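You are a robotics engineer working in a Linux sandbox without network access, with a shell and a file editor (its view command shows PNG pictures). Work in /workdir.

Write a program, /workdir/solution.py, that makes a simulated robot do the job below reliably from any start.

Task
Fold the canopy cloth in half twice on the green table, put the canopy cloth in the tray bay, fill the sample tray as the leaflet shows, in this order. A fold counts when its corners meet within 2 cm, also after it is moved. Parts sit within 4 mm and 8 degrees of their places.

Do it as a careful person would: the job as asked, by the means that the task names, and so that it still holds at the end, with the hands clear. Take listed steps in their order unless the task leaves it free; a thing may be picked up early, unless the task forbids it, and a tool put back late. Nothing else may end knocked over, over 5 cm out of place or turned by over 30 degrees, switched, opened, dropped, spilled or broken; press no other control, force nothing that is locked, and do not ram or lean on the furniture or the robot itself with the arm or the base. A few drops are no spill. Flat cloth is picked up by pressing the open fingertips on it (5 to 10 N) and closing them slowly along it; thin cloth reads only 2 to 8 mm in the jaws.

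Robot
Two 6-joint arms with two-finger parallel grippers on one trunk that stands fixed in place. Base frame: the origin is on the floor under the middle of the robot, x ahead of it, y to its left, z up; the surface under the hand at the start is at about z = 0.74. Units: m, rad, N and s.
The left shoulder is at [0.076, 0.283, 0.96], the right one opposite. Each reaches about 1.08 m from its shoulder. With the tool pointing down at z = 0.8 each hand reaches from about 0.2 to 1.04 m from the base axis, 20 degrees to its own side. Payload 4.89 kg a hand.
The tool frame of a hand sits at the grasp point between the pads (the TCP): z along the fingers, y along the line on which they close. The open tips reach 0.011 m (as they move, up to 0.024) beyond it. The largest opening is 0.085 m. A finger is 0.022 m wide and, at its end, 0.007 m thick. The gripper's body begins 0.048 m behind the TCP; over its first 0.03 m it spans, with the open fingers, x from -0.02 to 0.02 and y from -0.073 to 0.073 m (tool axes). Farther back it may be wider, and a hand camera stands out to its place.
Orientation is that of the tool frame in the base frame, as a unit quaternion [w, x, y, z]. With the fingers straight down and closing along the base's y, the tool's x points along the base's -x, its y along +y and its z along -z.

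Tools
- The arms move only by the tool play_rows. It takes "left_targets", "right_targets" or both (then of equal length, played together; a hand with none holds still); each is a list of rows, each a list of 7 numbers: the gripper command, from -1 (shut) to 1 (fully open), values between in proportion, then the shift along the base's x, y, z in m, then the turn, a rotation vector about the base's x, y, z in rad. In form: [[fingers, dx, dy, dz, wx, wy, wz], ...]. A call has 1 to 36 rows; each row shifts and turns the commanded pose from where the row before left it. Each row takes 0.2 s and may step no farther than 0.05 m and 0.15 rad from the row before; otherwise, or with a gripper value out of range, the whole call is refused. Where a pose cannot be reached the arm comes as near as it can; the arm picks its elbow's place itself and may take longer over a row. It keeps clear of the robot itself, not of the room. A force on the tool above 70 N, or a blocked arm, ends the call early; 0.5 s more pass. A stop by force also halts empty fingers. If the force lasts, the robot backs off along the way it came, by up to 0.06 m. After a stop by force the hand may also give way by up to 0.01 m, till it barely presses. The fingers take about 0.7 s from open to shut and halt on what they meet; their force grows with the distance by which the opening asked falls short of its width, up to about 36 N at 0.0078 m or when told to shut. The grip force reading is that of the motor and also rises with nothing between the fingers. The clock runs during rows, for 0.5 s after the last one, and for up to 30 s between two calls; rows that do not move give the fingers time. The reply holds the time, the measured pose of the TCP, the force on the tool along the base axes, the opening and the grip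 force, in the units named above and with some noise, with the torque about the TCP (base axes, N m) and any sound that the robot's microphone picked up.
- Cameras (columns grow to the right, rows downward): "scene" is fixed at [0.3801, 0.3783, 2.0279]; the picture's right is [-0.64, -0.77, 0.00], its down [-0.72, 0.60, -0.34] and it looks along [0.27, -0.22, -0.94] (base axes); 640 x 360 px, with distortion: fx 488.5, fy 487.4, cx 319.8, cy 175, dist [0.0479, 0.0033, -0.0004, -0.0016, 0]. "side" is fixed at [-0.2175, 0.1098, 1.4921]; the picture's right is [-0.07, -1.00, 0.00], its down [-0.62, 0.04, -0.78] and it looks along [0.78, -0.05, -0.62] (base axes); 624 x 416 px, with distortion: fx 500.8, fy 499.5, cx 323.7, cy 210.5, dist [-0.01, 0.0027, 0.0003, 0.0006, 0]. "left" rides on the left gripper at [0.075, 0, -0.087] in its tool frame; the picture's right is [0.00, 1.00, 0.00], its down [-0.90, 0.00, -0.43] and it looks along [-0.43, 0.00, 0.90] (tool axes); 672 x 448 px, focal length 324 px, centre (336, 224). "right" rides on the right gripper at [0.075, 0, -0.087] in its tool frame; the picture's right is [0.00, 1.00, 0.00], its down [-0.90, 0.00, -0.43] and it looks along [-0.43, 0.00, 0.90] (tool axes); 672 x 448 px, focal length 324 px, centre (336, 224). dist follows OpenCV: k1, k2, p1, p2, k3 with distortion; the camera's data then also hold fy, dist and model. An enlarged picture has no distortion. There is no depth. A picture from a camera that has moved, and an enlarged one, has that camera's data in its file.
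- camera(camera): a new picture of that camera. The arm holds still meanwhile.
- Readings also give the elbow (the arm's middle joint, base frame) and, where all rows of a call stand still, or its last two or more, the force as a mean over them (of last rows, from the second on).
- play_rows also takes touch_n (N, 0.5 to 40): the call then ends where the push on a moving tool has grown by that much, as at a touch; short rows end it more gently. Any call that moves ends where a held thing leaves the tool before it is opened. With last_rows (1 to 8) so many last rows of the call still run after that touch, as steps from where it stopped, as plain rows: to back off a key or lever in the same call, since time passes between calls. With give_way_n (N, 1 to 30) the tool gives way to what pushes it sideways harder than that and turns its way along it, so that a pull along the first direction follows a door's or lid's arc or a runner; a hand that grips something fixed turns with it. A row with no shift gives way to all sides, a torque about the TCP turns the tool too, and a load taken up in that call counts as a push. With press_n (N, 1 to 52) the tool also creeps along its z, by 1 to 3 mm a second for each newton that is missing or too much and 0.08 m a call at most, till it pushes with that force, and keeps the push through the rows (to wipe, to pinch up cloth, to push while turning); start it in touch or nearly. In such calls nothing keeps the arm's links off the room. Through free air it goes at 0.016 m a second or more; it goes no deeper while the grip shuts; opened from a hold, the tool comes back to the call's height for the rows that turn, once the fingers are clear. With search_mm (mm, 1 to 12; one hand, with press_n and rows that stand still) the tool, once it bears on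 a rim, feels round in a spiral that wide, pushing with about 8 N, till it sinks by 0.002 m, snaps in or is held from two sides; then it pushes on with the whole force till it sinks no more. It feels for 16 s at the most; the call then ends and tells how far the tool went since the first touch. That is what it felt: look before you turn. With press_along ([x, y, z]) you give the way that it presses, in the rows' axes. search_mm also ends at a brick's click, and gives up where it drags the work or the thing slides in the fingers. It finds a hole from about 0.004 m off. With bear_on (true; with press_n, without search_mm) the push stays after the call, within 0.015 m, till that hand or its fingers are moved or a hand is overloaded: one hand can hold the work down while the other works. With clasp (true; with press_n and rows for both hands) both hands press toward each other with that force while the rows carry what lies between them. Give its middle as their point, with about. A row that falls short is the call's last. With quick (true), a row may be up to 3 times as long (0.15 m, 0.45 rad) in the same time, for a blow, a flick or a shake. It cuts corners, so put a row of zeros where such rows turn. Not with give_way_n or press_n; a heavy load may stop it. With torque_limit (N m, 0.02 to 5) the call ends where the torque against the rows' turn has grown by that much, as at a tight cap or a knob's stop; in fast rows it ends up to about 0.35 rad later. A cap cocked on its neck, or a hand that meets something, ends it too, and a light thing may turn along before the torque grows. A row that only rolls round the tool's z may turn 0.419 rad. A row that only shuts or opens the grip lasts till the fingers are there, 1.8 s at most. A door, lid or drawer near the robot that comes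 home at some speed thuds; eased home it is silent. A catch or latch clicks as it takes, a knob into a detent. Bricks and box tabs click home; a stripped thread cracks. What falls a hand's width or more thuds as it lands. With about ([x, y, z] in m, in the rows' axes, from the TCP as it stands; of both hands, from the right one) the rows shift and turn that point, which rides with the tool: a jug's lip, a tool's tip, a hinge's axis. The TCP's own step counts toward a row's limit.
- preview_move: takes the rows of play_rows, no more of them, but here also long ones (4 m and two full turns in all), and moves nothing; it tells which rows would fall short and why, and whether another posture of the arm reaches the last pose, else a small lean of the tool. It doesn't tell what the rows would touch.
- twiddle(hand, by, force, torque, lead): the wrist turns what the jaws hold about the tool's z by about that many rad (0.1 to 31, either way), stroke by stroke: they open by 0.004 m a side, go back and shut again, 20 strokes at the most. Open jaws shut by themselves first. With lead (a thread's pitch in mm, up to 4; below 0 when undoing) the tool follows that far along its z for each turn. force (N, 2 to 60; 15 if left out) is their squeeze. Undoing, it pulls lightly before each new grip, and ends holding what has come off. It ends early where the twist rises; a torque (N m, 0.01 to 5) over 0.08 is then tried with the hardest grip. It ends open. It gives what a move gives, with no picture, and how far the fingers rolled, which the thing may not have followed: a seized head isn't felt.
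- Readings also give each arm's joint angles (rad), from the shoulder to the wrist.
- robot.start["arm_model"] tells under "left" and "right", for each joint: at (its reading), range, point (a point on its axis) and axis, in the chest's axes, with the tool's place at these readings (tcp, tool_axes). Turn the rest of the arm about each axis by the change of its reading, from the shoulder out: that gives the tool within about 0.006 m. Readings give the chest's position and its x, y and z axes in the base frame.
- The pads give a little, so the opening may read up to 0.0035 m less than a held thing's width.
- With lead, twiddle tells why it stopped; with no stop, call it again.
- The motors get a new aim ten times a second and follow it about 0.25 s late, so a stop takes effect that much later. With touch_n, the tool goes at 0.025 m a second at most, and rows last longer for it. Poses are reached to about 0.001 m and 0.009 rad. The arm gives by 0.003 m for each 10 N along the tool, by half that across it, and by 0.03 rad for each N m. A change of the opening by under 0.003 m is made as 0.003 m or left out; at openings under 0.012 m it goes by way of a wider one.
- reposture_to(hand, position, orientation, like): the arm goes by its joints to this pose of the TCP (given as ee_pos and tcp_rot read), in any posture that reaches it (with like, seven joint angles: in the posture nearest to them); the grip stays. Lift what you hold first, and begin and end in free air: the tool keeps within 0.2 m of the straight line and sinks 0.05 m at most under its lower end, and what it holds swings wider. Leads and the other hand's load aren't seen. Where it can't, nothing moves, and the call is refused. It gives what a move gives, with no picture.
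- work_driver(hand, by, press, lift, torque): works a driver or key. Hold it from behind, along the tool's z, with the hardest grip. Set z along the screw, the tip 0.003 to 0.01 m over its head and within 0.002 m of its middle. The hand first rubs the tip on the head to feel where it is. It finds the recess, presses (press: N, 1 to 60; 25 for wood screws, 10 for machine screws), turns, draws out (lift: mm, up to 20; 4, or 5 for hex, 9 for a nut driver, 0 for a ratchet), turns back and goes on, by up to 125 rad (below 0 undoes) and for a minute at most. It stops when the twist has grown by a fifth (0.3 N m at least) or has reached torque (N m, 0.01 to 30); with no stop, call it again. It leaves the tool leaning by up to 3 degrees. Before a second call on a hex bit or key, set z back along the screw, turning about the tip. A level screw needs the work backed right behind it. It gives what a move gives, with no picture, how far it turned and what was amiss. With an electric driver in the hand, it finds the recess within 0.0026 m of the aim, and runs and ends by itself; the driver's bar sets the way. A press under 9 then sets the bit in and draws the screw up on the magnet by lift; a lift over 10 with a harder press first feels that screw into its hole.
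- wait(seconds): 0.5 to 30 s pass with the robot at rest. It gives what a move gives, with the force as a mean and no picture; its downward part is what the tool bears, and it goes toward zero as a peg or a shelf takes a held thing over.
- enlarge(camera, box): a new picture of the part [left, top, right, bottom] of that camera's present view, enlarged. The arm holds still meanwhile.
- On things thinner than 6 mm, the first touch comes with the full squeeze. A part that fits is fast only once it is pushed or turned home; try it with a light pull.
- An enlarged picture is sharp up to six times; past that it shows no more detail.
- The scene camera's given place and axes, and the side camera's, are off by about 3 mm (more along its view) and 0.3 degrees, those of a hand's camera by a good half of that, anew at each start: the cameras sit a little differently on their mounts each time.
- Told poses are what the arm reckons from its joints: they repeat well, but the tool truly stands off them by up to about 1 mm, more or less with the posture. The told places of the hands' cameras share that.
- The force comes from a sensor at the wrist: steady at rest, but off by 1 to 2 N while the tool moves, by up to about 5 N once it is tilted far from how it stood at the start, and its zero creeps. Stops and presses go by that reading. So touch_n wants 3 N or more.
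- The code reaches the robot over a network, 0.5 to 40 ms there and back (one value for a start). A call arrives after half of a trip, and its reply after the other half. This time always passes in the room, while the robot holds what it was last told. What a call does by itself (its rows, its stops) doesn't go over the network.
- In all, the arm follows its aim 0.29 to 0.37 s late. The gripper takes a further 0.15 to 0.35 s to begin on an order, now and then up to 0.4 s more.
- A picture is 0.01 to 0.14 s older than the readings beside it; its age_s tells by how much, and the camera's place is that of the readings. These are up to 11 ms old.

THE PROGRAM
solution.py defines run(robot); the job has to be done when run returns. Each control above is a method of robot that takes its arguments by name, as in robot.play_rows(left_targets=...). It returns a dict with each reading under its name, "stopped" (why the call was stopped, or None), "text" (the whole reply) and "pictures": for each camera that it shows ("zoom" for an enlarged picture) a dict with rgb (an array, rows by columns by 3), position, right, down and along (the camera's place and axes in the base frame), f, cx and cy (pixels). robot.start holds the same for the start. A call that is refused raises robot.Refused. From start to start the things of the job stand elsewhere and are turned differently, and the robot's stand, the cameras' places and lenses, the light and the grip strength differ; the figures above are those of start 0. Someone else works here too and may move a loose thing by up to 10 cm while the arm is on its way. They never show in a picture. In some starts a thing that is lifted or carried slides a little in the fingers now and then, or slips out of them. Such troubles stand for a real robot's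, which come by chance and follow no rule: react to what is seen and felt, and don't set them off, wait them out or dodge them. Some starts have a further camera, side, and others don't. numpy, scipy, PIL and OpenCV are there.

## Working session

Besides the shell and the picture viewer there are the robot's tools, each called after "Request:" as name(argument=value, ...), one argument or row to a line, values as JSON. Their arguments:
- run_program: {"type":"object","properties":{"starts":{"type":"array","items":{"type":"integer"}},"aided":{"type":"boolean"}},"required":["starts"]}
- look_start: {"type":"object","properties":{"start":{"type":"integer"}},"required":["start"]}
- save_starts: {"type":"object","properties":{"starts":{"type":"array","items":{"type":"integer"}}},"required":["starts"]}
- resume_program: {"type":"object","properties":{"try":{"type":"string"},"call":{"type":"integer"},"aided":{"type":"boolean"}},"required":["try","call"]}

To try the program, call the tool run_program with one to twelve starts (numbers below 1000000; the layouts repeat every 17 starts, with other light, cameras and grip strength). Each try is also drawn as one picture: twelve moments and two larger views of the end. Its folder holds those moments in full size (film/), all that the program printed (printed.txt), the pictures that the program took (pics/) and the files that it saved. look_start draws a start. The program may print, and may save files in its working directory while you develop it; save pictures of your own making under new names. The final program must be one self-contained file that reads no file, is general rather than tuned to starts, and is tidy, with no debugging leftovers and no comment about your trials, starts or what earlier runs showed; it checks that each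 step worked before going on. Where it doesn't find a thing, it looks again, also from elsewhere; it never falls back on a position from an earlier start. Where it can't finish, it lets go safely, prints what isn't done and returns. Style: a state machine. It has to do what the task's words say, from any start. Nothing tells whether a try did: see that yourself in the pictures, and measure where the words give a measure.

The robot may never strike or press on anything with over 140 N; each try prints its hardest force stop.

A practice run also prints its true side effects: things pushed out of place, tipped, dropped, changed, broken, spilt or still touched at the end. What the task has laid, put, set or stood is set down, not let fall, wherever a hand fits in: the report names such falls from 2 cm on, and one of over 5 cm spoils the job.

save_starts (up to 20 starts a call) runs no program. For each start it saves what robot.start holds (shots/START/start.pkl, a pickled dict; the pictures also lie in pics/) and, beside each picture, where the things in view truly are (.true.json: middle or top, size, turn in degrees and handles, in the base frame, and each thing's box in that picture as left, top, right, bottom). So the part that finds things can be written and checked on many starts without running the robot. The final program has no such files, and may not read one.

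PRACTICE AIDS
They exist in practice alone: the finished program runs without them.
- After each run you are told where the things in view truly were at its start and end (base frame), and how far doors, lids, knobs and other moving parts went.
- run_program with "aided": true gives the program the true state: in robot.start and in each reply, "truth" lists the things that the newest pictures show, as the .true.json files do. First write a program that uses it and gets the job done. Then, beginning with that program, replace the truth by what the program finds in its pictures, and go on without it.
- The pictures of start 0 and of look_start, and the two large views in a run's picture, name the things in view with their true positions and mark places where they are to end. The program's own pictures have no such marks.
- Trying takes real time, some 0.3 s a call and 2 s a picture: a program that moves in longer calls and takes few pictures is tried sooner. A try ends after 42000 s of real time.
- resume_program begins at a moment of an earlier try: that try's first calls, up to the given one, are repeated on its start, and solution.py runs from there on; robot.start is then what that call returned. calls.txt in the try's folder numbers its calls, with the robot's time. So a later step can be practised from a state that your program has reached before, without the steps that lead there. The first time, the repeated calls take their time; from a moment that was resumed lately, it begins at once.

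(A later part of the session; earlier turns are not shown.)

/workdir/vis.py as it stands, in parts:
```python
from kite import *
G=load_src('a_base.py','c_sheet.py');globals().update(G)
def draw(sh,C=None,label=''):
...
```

Request:
run_program(
  starts=[17,18,22,19,23,28],
  aided=true,
)

```text
start 17: the program ran to its end; ended at 644 s after 273 calls; force stops 0; side effects: none; picture: runs/021_start17/film.png
truly, at the start (base frame, m): canopy cloth middle [0.931, 0.224, 0.753], its own corners [[0.91, 0.359, 0.752], [0.917, 0.258, 0.741], [0.978, 0.168, 0.741], [1.018, 0.222, 0.75]], 32% lying open; green table top [0.919, 0.156, 0.74], turned -135.0 degrees; tray bay top [0.742, 0.015, 0.745], turned -135.0 degrees; red sample handle middle [0.691, -0.185, 0.779], turned -102.0 degrees; black sample handle middle [0.507, -0.157, 0.779], turned 111.0 degrees; blue sample handle middle [0.427, -0.041, 0.779], turned 53.0 degrees; yellow sample handle middle [0.56, -0.097, 0.779], turned -43.0 degrees; black sample runner middle [0.375, 0.048, 0.762], turned 74.0 degrees; white sample runner middle [0.483, 0.016, 0.762], turned 166.0 degrees; brown sample knob middle [0.313, -0.018, 0.759], turned 105.0 degrees; pink sample knob middle [0.65, -0.121, 0.759], turned -32.0 degrees; brown sample ferrule middle [0.441, 0.044, 0.767], turned 25.0 degrees; gold sample ferrule middle [0.764, -0.296, 0.767], turned -16.0 degrees; silver sample finial middle [0.507, -0.034, 0.755], turned 59.0 degrees; teal sample finial middle [0.649, -0.273, 0.755], turned 65.0 degrees; sample tray middle [0.677, 0.08, 0.752], turned -135.0 degrees
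truly, at the end (base frame, m): canopy cloth middle [0.849, 0.294, 0.744], its own corners [[0.809, 0.134, 0.741], [0.686, 0.27, 0.741], [0.832, 0.483, 0.754], [0.983, 0.313, 0.741]], 74% lying open; green table top [0.919, 0.156, 0.74], turned -135.0 degrees; tray bay top [0.742, 0.015, 0.745], turned -135.0 degrees; red sample handle middle [0.691, -0.185, 0.779], turned -102.0 degrees; black sample handle middle [0.507, -0.157, 0.779], turned 111.0 degrees; blue sample handle middle [0.427, -0.041, 0.779], turned 53.0 degrees; yellow sample handle middle [0.56, -0.097, 0.779], turned -43.0 degrees; black sample runner middle [0.375, 0.048, 0.762], turned 74.0 degrees; white sample runner middle [0.483, 0.016, 0.762], turned 166.0 degrees; brown sample knob middle [0.313, -0.018, 0.759], turned 105.0 degrees; pink sample knob middle [0.65, -0.121, 0.759], turned -32.0 degrees; brown sample ferrule middle [0.441, 0.044, 0.767], turned 25.0 degrees; gold sample ferrule middle [0.764, -0.296, 0.767], turned -16.0 degrees; silver sample finial middle [0.507, -0.034, 0.755], turned 59.0 degrees; teal sample finial middle [0.649, -0.273, 0.755], turned 65.0 degrees; sample tray middle [0.677, 0.08, 0.752], turned -135.0 degrees
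Not done: the cloth could not be spread out
0.32 P2 0.47 P2 0.51 s 0.45 P2 0.36 s 0.38 P2 0.75 s 0.69 P2 0.90/34 smooth 0.91/29 s 0.70 P2 0.81 P2 0.77 s 0.68 P2 0.64 P2 0.42 s 0.41 P2 0.77 P2 finish

start 18: the program ran to its end; ended at 718 s after 320 calls; force stops 0; side effects: none; picture: runs/021_start18/film.png
truly, at the start (base frame, m): canopy cloth middle [0.894, 0.279, 0.75], its own corners [[0.94, 0.423, 0.741], [0.911, 0.308, 0.741], [0.862, 0.171, 0.741], [0.956, 0.26, 0.741]], 37% lying open; green table top [0.919, 0.156, 0.74], turned -135.0 degrees; tray bay top [0.742, 0.015, 0.745], turned -135.0 degrees; red sample handle middle [0.708, -0.326, 0.779], turned 13.0 degrees; black sample handle middle [0.495, -0.184, 0.779], turned 140.0 degrees; blue sample handle middle [0.667, -0.123, 0.779], turned 35.0 degrees; yellow sample handle middle [0.576, -0.25, 0.779], turned 110.0 degrees; black sample runner middle [0.432, 0.114, 0.762], turned 174.0 degrees; white sample runner middle [0.371, -0.073, 0.762], turned -55.0 degrees; brown sample knob middle [0.557, -0.134, 0.759], turned -137.0 degrees; pink sample knob middle [0.467, 0.048, 0.759], turned -140.0 degrees; brown sample ferrule middle [0.621, -0.095, 0.767], turned -1.0 degrees; gold sample ferrule middle [0.402, 0.034, 0.767], turned 88.0 degrees; silver sample finial middle [0.547, 0.011, 0.755], turned 144.0 degrees; teal sample finial middle [0.522, -0.085, 0.755], turned -75.0 degrees; leaflet middle [0.952, -0.099, 0.873], turned -141.0 degrees
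truly, at the end (base frame, m): canopy cloth middle [0.794, 0.28, 0.745], its own corners [[0.673, 0.331, 0.751], [0.796, 0.166, 0.751], [0.99, 0.27, 0.753], [0.776, 0.171, 0.746]], 41% lying open; green table top [0.919, 0.156, 0.74], turned -135.0 degrees; tray bay top [0.742, 0.015, 0.745], turned -135.0 degrees; red sample handle middle [0.708, -0.326, 0.779], turned 13.0 degrees; black sample handle middle [0.495, -0.184, 0.779], turned 140.0 degrees; blue sample handle middle [0.667, -0.123, 0.779], turned 35.0 degrees; yellow sample handle middle [0.576, -0.25, 0.779], turned 110.0 degrees; black sample runner middle [0.432, 0.114, 0.762], turned 174.0 degrees; white sample runner middle [0.371, -0.073, 0.762], turned -55.0 degrees; brown sample knob middle [0.557, -0.134, 0.759], turned -137.0 degrees; pink sample knob middle [0.467, 0.048, 0.759], turned -140.0 degrees; brown sample ferrule middle [0.621, -0.095, 0.767], turned -1.0 degrees; gold sample ferrule middle [0.402, 0.034, 0.767], turned 88.0 degrees; silver sample finial middle [0.547, 0.011, 0.755], turned 144.0 degrees; teal sample finial middle [0.522, -0.085, 0.755], turned -75.0 degrees; sample tray middle [0.677, 0.08, 0.752], turned -135.0 degrees
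Not done: the cloth could not be spread out
0.37 P2 0.65 s 0.61 P1 0.42 P2 0.54 s 0.49 P2 0.87/29 smooth 0.90/29 s 0.64 P2 0.96/16 smooth 1.01/4 fold_once fold_again 0.53 [13,29,296] 0.49 [8,27,283] 0.51 [7,26,288] 0.51 s 0.52 P2 0.53 s 0.53 P1 0.39 s 0.39 P0 0.39 P2 0.43 s 0.41 s finish

start 22: the program ran to its end; ended at 723 s after 313 calls; force stops 0; side effects: none; picture: runs/021_start22/film.png
truly, at the start (base frame, m): canopy cloth middle [0.959, 0.318, 0.757], its own corners [[0.966, 0.44, 0.755], [0.948, 0.347, 0.74], [0.988, 0.199, 0.741], [1.022, 0.279, 0.741]], 25% lying open; green table top [0.919, 0.226, 0.74], turned -135.0 degrees; tray bay top [0.742, 0.086, 0.745], turned -135.0 degrees; red sample handle middle [0.66, -0.118, 0.779], turned -19.0 degrees; black sample handle middle [0.615, -0.228, 0.779], turned -118.0 degrees; blue sample handle middle [0.512, -0.06, 0.779], turned 170.0 degrees; yellow sample handle middle [0.813, -0.202, 0.779], turned 166.0 degrees; black sample runner middle [0.685, -0.054, 0.762], turned -63.0 degrees; white sample runner middle [0.337, 0.037, 0.762], turned 76.0 degrees; brown sample knob middle [0.436, 0.164, 0.759], turned 157.0 degrees; pink sample knob middle [0.475, 0.019, 0.759], turned -177.0 degrees; brown sample ferrule middle [0.77, -0.122, 0.767], turned 119.0 degrees; gold sample ferrule middle [0.62, -0.052, 0.767], turned 113.0 degrees; silver sample finial middle [0.557, 0.025, 0.755], turned -83.0 degrees; teal sample finial middle [0.543, 0.08, 0.755], turned -37.0 degrees; sample tray middle [0.677, 0.151, 0.752], turned -135.0 degrees
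truly, at the end (base frame, m): canopy cloth middle [0.823, 0.374, 0.746], its own corners [[0.823, 0.546, 0.75], [0.983, 0.404, 0.742], [0.906, 0.293, 0.741], [0.656, 0.348, 0.741]], 63% lying open; green table top [0.919, 0.226, 0.74], turned -135.0 degrees; tray bay top [0.742, 0.086, 0.745], turned -135.0 degrees; red sample handle middle [0.66, -0.118, 0.779], turned -19.0 degrees; black sample handle middle [0.615, -0.228, 0.779], turned -118.0 degrees; blue sample handle middle [0.512, -0.06, 0.779], turned 170.0 degrees; yellow sample handle middle [0.813, -0.202, 0.779], turned 166.0 degrees; black sample runner middle [0.685, -0.054, 0.762], turned -63.0 degrees; white sample runner middle [0.337, 0.037, 0.762], turned 76.0 degrees; brown sample knob middle [0.436, 0.164, 0.759], turned 157.0 degrees; pink sample knob middle [0.475, 0.019, 0.759], turned -177.0 degrees; brown sample ferrule middle [0.77, -0.122, 0.767], turned 119.0 degrees; gold sample ferrule middle [0.62, -0.052, 0.767], turned 113.0 degrees; silver sample finial middle [0.557, 0.025, 0.755], turned -83.0 degrees; teal sample finial middle [0.543, 0.08, 0.755], turned -37.0 degrees
Not done: the cloth could not be spread out
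0.24 s 0.26 P2 0.62 P2 0.35 s 0.35 s 0.37 P2 0.44 s 0.43 P2 0.64 s 0.59 P2 0.92/25 smooth 0.85/45 s 0.65 P2 0.93/23 smooth 0.95/14 s 0.67 P2 0.89/29 smooth 0.88/32 P2 0.84/38 smooth 0.79 s 0.65 s finish

start 19: the program ran to its end; ended at 580 s after 244 calls; force stops 0; side effects: none; picture: runs/021_start19/film.png
truly, at the start (base frame, m): canopy cloth middle [0.812, 0.187, 0.758], its own corners [[0.752, 0.297, 0.741], [0.803, 0.202, 0.741], [0.852, 0.159, 0.744], [0.78, 0.227, 0.777]], 22% lying open; green table top [0.94, 0.11, 0.74], turned -90.0 degrees; tray bay top [0.914, -0.115, 0.745], turned -90.0 degrees; red sample handle middle [0.966, -0.292, 0.779], turned 33.0 degrees; black sample handle middle [1.07, -0.321, 0.779], turned 177.0 degrees; blue sample handle middle [0.992, -0.394, 0.779], turned 81.0 degrees; yellow sample handle middle [0.712, -0.413, 0.779], turned 16.0 degrees; black sample runner middle [0.806, -0.362, 0.762], turned 131.0 degrees; white sample runner middle [0.638, -0.364, 0.762], turned -137.0 degrees; brown sample knob middle [0.685, -0.294, 0.759], turned -52.0 degrees; pink sample knob middle [0.755, -0.285, 0.759], turned 39.0 degrees; brown sample ferrule middle [0.883, -0.44, 0.767], turned 124.0 degrees; gold sample ferrule middle [0.872, -0.396, 0.767], turned -61.0 degrees; silver sample finial middle [0.906, -0.305, 0.755], turned 160.0 degrees; teal sample finial middle [0.809, -0.267, 0.755], turned 100.0 degrees; sample tray middle [0.822, -0.115, 0.752], turned -90.0 degrees
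truly, at the end (base frame, m): canopy cloth middle [0.806, 0.188, 0.744], its own corners [[0.638, 0.281, 0.746], [0.88, 0.286, 0.741], [0.905, 0.023, 0.76], [0.884, 0.284, 0.743]], 47% lying open; green table top [0.94, 0.11, 0.74], turned -90.0 degrees; tray bay top [0.914, -0.115, 0.745], turned -90.0 degrees; red sample handle middle [0.966, -0.292, 0.779], turned 33.0 degrees; black sample handle middle [1.07, -0.321, 0.779], turned 177.0 degrees; blue sample handle middle [0.992, -0.394, 0.779], turned 81.0 degrees; yellow sample handle middle [0.712, -0.413, 0.779], turned 16.0 degrees; black sample runner middle [0.806, -0.362, 0.762], turned 131.0 degrees; white sample runner middle [0.638, -0.364, 0.762], turned -137.0 degrees; brown sample knob middle [0.685, -0.294, 0.759], turned -52.0 degrees; pink sample knob middle [0.755, -0.285, 0.759], turned 39.0 degrees; brown sample ferrule middle [0.883, -0.44, 0.767], turned 124.0 degrees; gold sample ferrule middle [0.872, -0.396, 0.767], turned -61.0 degrees; silver sample finial middle [0.906, -0.305, 0.755], turned 160.0 degrees; teal sample finial middle [0.809, -0.267, 0.755], turned 100.0 degrees
Not done: the cloth could not be spread out
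0.22 P2 0.51 s 0.47 P2 0.81 s 0.66 P2 0.92/22 smooth 0.93/20 s 0.77 P1 0.33 s 0.36 P2 0.34 s 0.32 P2 0.49 s 0.49 P2 0.48 s 0.48 P2 0.47 s 0.47 s finish

start 23: the program ran to its end; ended at 638 s after 287 calls; force stops 0; side effects: none; picture: runs/021_start23/film.png
truly, at the start (base frame, m): canopy cloth middle [0.784, 0.128, 0.756], its own corners [[0.689, 0.23, 0.755], [0.759, 0.154, 0.741], [0.863, 0.104, 0.741], [0.861, 0.183, 0.741]], 30% lying open; green table top [0.94, 0.06, 0.74], turned -90.0 degrees; tray bay top [0.914, -0.165, 0.745], turned -90.0 degrees; red sample handle middle [0.823, -0.316, 0.779], turned 77.0 degrees; black sample handle middle [0.977, -0.372, 0.779], turned 117.0 degrees; blue sample handle middle [1.109, -0.384, 0.779], turned 71.0 degrees; yellow sample handle middle [0.832, -0.481, 0.779], turned 143.0 degrees; black sample runner middle [0.872, -0.379, 0.762], turned -173.0 degrees; white sample runner middle [0.627, -0.341, 0.762], turned 176.0 degrees; brown sample knob middle [0.725, -0.351, 0.759], turned 71.0 degrees; pink sample knob middle [1.009, -0.44, 0.759], turned 51.0 degrees; brown sample ferrule middle [0.643, -0.446, 0.767], turned 158.0 degrees; gold sample ferrule middle [0.763, -0.453, 0.767], turned -124.0 degrees; silver sample finial middle [0.788, -0.394, 0.755], turned 73.0 degrees; teal sample finial middle [1.04, -0.327, 0.755], turned -17.0 degrees; sample tray middle [0.822, -0.165, 0.752], turned -90.0 degrees
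truly, at the end (base frame, m): canopy cloth middle [0.91, -0.169, 0.757], its own corners [[0.865, -0.222, 0.756], [0.881, -0.135, 0.746], [0.877, -0.153, 0.75], [0.906, -0.175, 0.746]], 26% lying open; green table top [0.94, 0.06, 0.74], turned -90.0 degrees; tray bay top [0.914, -0.165, 0.745], turned -90.0 degrees; red sample handle middle [0.823, -0.316, 0.779], turned 77.0 degrees; black sample handle middle [0.977, -0.372, 0.779], turned 117.0 degrees; blue sample handle middle [1.109, -0.384, 0.779], turned 71.0 degrees; yellow sample handle middle [0.832, -0.481, 0.779], turned 143.0 degrees; black sample runner middle [0.872, -0.379, 0.762], turned -173.0 degrees; white sample runner middle [0.627, -0.341, 0.762], turned 176.0 degrees; brown sample knob middle [0.725, -0.351, 0.759], turned 71.0 degrees; pink sample knob middle [1.009, -0.44, 0.759], turned 51.0 degrees; brown sample ferrule middle [0.643, -0.446, 0.767], turned 158.0 degrees; gold sample ferrule middle [0.763, -0.453, 0.767], turned -124.0 degrees; silver sample finial middle [0.788, -0.394, 0.755], turned 73.0 degrees; teal sample finial middle [1.04, -0.327, 0.755], turned -17.0 degrees
0.29 P1 0.26 s 0.27 P2 0.47 P2 0.41 s 0.39 P2 0.84 s 0.71 P2 0.98/15 smooth 0.91/27 s 0.70 P2 0.98/16 smooth 0.97/10 fold_once fold_again 0.49 [11,16,286] 0.48 [12,16,268] 0.47 [12,22,255] bring_to_edge 0.33 [41,119,197] stow 0.34 [43,114,203] stow 0.32 [40,115,211] stow 0.31 [44,113,218] stow 0.30 [44,112,221] stow 0.30 [45,111,222] inspect_bay 0.27 [18,35,83] 0.29 [19,37,89] finish

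start 28: the program ran to its end; ended at 762 s after 323 calls; force stops 0; side effects: none; picture: runs/021_start28/film.png
truly, at the start (base frame, m): canopy cloth middle [0.814, 0.281, 0.756], its own corners [[0.703, 0.323, 0.755], [0.779, 0.283, 0.741], [0.927, 0.242, 0.741], [0.862, 0.366, 0.741]], 29% lying open; green table top [0.94, 0.16, 0.74], turned -90.0 degrees; tray bay top [0.914, -0.065, 0.745], turned -90.0 degrees; red sample handle middle [0.827, -0.284, 0.779], turned -22.0 degrees; black sample handle middle [0.846, -0.395, 0.779], turned -105.0 degrees; blue sample handle middle [1.041, -0.317, 0.779], turned 147.0 degrees; yellow sample handle middle [0.737, -0.295, 0.779], turned 110.0 degrees; black sample runner middle [0.651, -0.222, 0.762], turned -122.0 degrees; white sample runner middle [0.69, -0.395, 0.762], turned -133.0 degrees; brown sample knob middle [0.743, -0.212, 0.759], turned 147.0 degrees; pink sample knob middle [0.763, -0.362, 0.759], turned 59.0 degrees; brown sample ferrule middle [1.084, -0.158, 0.767], turned 42.0 degrees; gold sample ferrule middle [0.89, -0.323, 0.767], turned 150.0 degrees; silver sample finial middle [0.972, -0.262, 0.755], turned 139.0 degrees; teal sample finial middle [0.947, -0.322, 0.755], turned -58.0 degrees; sample tray middle [0.822, -0.065, 0.752], turned -90.0 degrees
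truly, at the end (base frame, m): canopy cloth middle [0.771, 0.137, 0.746], its own corners [[0.924, 0.211, 0.741], [0.812, 0.041, 0.742], [0.592, 0.122, 0.743], [0.803, 0.066, 0.758]], 34% lying open; green table top [0.94, 0.16, 0.74], turned -90.0 degrees; tray bay top [0.914, -0.065, 0.745], turned -90.0 degrees; red sample handle middle [0.827, -0.284, 0.779], turned -22.0 degrees; black sample handle middle [0.846, -0.395, 0.779], turned -105.0 degrees; blue sample handle middle [1.041, -0.317, 0.779], turned 147.0 degrees; yellow sample handle middle [0.737, -0.295, 0.779], turned 110.0 degrees; black sample runner middle [0.651, -0.222, 0.762], turned -122.0 degrees; white sample runner middle [0.69, -0.395, 0.762], turned -133.0 degrees; brown sample knob middle [0.743, -0.212, 0.759], turned 147.0 degrees; pink sample knob middle [0.763, -0.362, 0.759], turned 59.0 degrees; brown sample ferrule middle [1.084, -0.158, 0.767], turned 42.0 degrees; gold sample ferrule middle [0.89, -0.323, 0.767], turned 150.0 degrees; silver sample finial middle [0.972, -0.262, 0.755], turned 139.0 degrees; teal sample finial middle [0.947, -0.322, 0.755], turned -58.0 degrees
Not done: the cloth could not be spread out
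0.28 s 0.33 P2 0.75 s 0.59 P2 0.98/18 smooth 0.99/11 P2 0.98/13 smooth 0.99/12 s 0.64 P2 0.97/11 smooth 0.93/20 s 0.74 s 0.71 P2 0.98/11 smooth 0.98/11 fold_once fold_again 0.49 [7,7,279] 0.47 [5,6,260] 0.45 [4,6,246] 0.45 P2 0.49 P2 0.39 s 0.40 P2 0.38 P2 0.33 s 0.33 s finish
```

```bash
cd /workdir
sed -i "s/^G=load_src('a_base.py','c_sheet.py')/G=load_src('a_base.py','b_scene.py','c_sheet.py')/" vis.py; python3 snaps.py '021_start28' _ 6 0.52 ':18' x; cp tmp/a.png tmp/b.png;  python3 snaps.py '021_start22' _ 6 0.52 '5:23' x; python3 mont.py 1 1 tmp/c.png tmp/b.png tmp/a.png; grep -A22 "STATE fold_again" runs/021_start28/notes.txt | grep -v '! $' | cut -c1-140 | head -22
```

```text
198 457 STATE fold_again 
199 462 r [ 592. -391.  300.] F[-0. -0.  0.] w25.2 []
200 467 l [ -52. -215.  344.] F[ 0. -1.  0.] w85.2 []
201 467 SNAP fold_once-fold_agai [[-191, -152, 4], [-186, -155, 1], [88, -140, 1], [85, -140, 7]] top22 pairs[7, 7, 279] area0.49 sides [279
202 469 l [ -52. -198.  140.] F[0. 0. 1.] w36.5 []
204 470 l [ -52. -197.   14.] F[0. 0. 0.] w36.5 []
205 472 l [ -52. -196.    2.] F[-1. -0.  3.] w36.5 ['touch_n']
206 481 l [ -52. -196.    2.] F[-0.  1.  8.] w1.9 ['press_n', 'press_along']
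207 482 l [ -52. -196.   19.] F[-1.  0.  0.] w1.9 []
208 484 l [ -52. -196.    3.] F[0. 0. 2.] w1.9 ['touch_n']
209 487 l [ -52. -197.    1.] F[-1. -0.  3.] w46.1 ['press_n', 'press_along']
210 488 l [ -52. -197.  120.] F[-0.  0. -0.] w46.1 []
211 490 l [ -50. -212.  344.] F[-0.  0.  0.] w84.7 []
212 490 SNAP fold_once-fold_agai [[-183, -150, 3], [-180, -153, 1], [77, -145, 1], [73, -145, 6]] top22 pairs[5, 6, 260] area0.47 sides [262
213 493 l [ -55. -199.  139.] F[-0. -1.  1.] w36.0 []
215 494 l [ -55. -198.   14.] F[-0.  0.  1.] w36.0 []
216 496 l [ -55. -198.    2.] F[-1. -0.  2.] w36.0 ['touch_n']
217 504 l [ -55. -197.    2.] F[ 1.  0. 10.] w7.7 ['press_n', 'press_along']
218 506 l [ -55. -198.   18.] F[-0.  0.  0.] w2.9 []
219 508 l [ -55. -198.    7.] F[-0. -1.  1.] w2.9 ['touch_n']
220 512 l [ -55. -198.    1.] F[-1. -0.  3.] w46.3 ['press_n', 'press_along']
221 513 l [ -55. -198.  120.] F[-0.  0.  0.] w46.3 []
```

View /workdir/tmp/c.png

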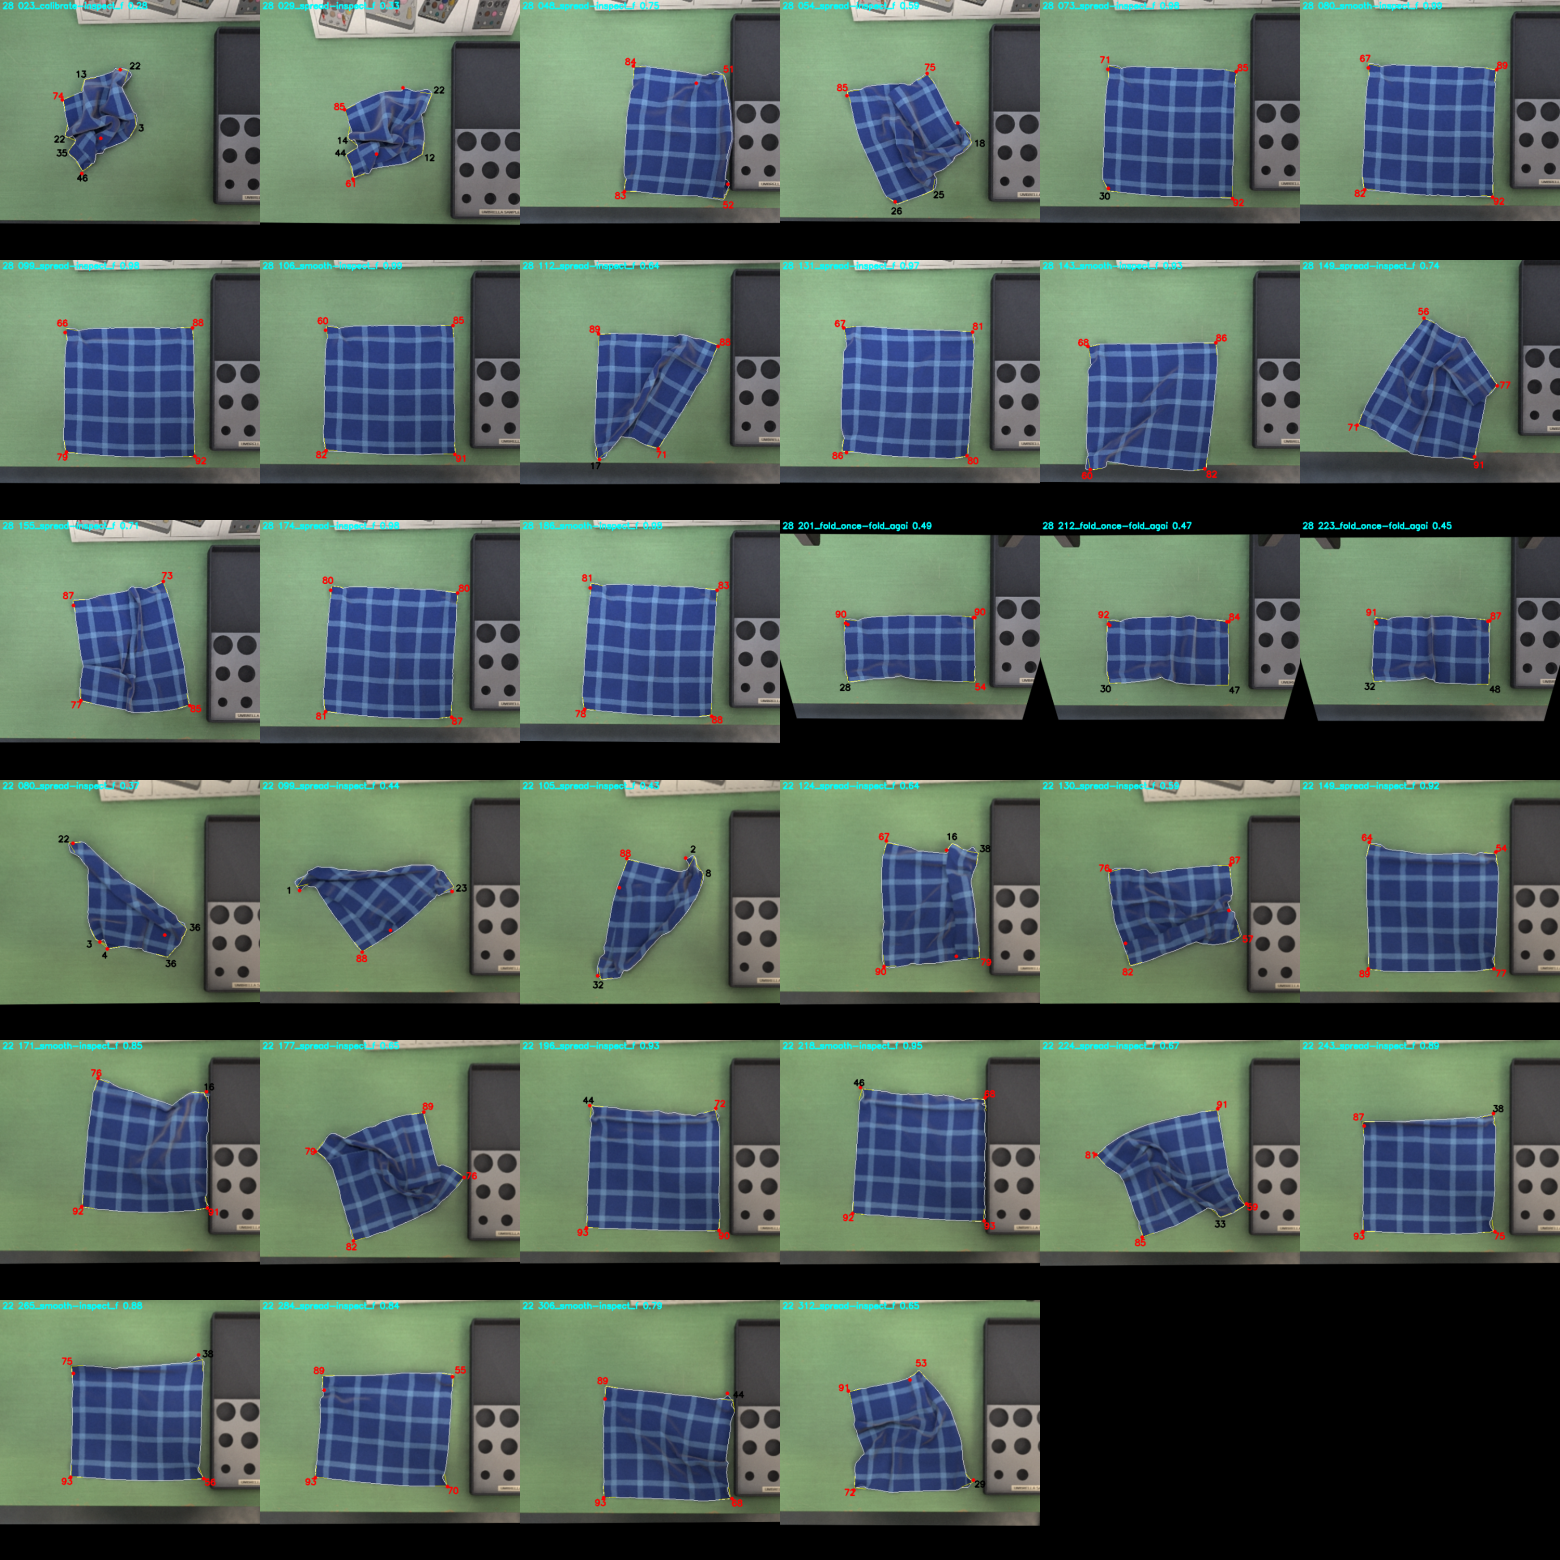

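```bash
cd /workdir; grep -i -n "width\|w[0-9]" runs/010_start13/printed.txt | head -20 | cut -c1-160; for s in 23 18; do grep -A48 "STATE fold_again" runs/021_start$s/notes.txt | grep "press_n\|19\.\]\|18\.\]\|20\.\]\|21\.\]" | cut -c1-70 | head -9; echo; done
```

```text
203 469 l [ -42. -202.    1.] F[0. 1. 9.] w5.6 ['press_n', 'press_alon
206 476 l [ -42. -203.    0.] F[-1.  1.  4.] w46.8 ['press_n', 'press_
207 478 l [ -42. -203.  118.] F[-1.  2. -0.] w46.4 []
214 490 l [ -37. -201.    2.] F[-0.  0. 10.] w6.8 ['press_n', 'press_a
217 495 l [ -37. -202.    0.] F[-1.  1.  4.] w46.1 ['press_n', 'press_
218 496 l [ -37. -203.  119.] F[-0.  1. -1.] w45.5 []
225 507 l [ -35. -197.    2.] F[-3. -1. 14.] w7.6 ['press_n', 'press_a
235 539 l [ -16. -251.    1.] F[-1.  3.  3.] w70.4 ['press_n', 'press_
236 541 l [ -11. -291.    1.] F[-1.  3.  3.] w70.4 ['press_n', 'press_

199 448 l [ -47. -196.    3.] F[ 1.  1. 10.] w5.6 ['press_n', 'press_a
200 449 l [ -47. -197.   18.] F[ 0.  0. -0.] w1.5 []
202 455 l [ -47. -197.    1.] F[ 1. -1.  4.] w45.9 ['press_n', 'press_
203 456 l [ -47. -197.  119.] F[ 1.  0. -0.] w45.9 []
210 472 l [ -43. -196.    2.] F[ 1.  1. 10.] w2.5 ['press_n', 'press_a
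213 478 l [ -43. -196.    1.] F[ 1. -1.  4.] w46.5 ['press_n', 'press_
214 479 l [ -43. -196.  119.] F[ 0. -0. -1.] w45.9 []
221 490 l [ -45. -194.    2.] F[ 2.  0. 12.] w2.5 ['press_n', 'press_a
224 496 l [ -45. -195.    1.] F[ 1. -0.  4.] w46.5 ['press_n', 'press_
```

```bash
cd /workdir && wc -l src/* && cat build.sh
```

```text
  436 src/a_base.py
  232 src/b_scene.py
  146 src/c_sheet.py
  437 src/d_cloth.py
   55 src/dbg.py
  180 src/g_job.py
   37 src/x_carry.py
   10 src/x_look.py
   73 src/x_pinch.py
   21 src/x_spread.py
 1627 total
#!/bin/bash
# build.sh a b c -> solution.py ; stdin appended if "-" is given
cd /workdir/src; cat "$@" > /workdir/solution.py; python3 -m py_compile /workdir/solution.py
```

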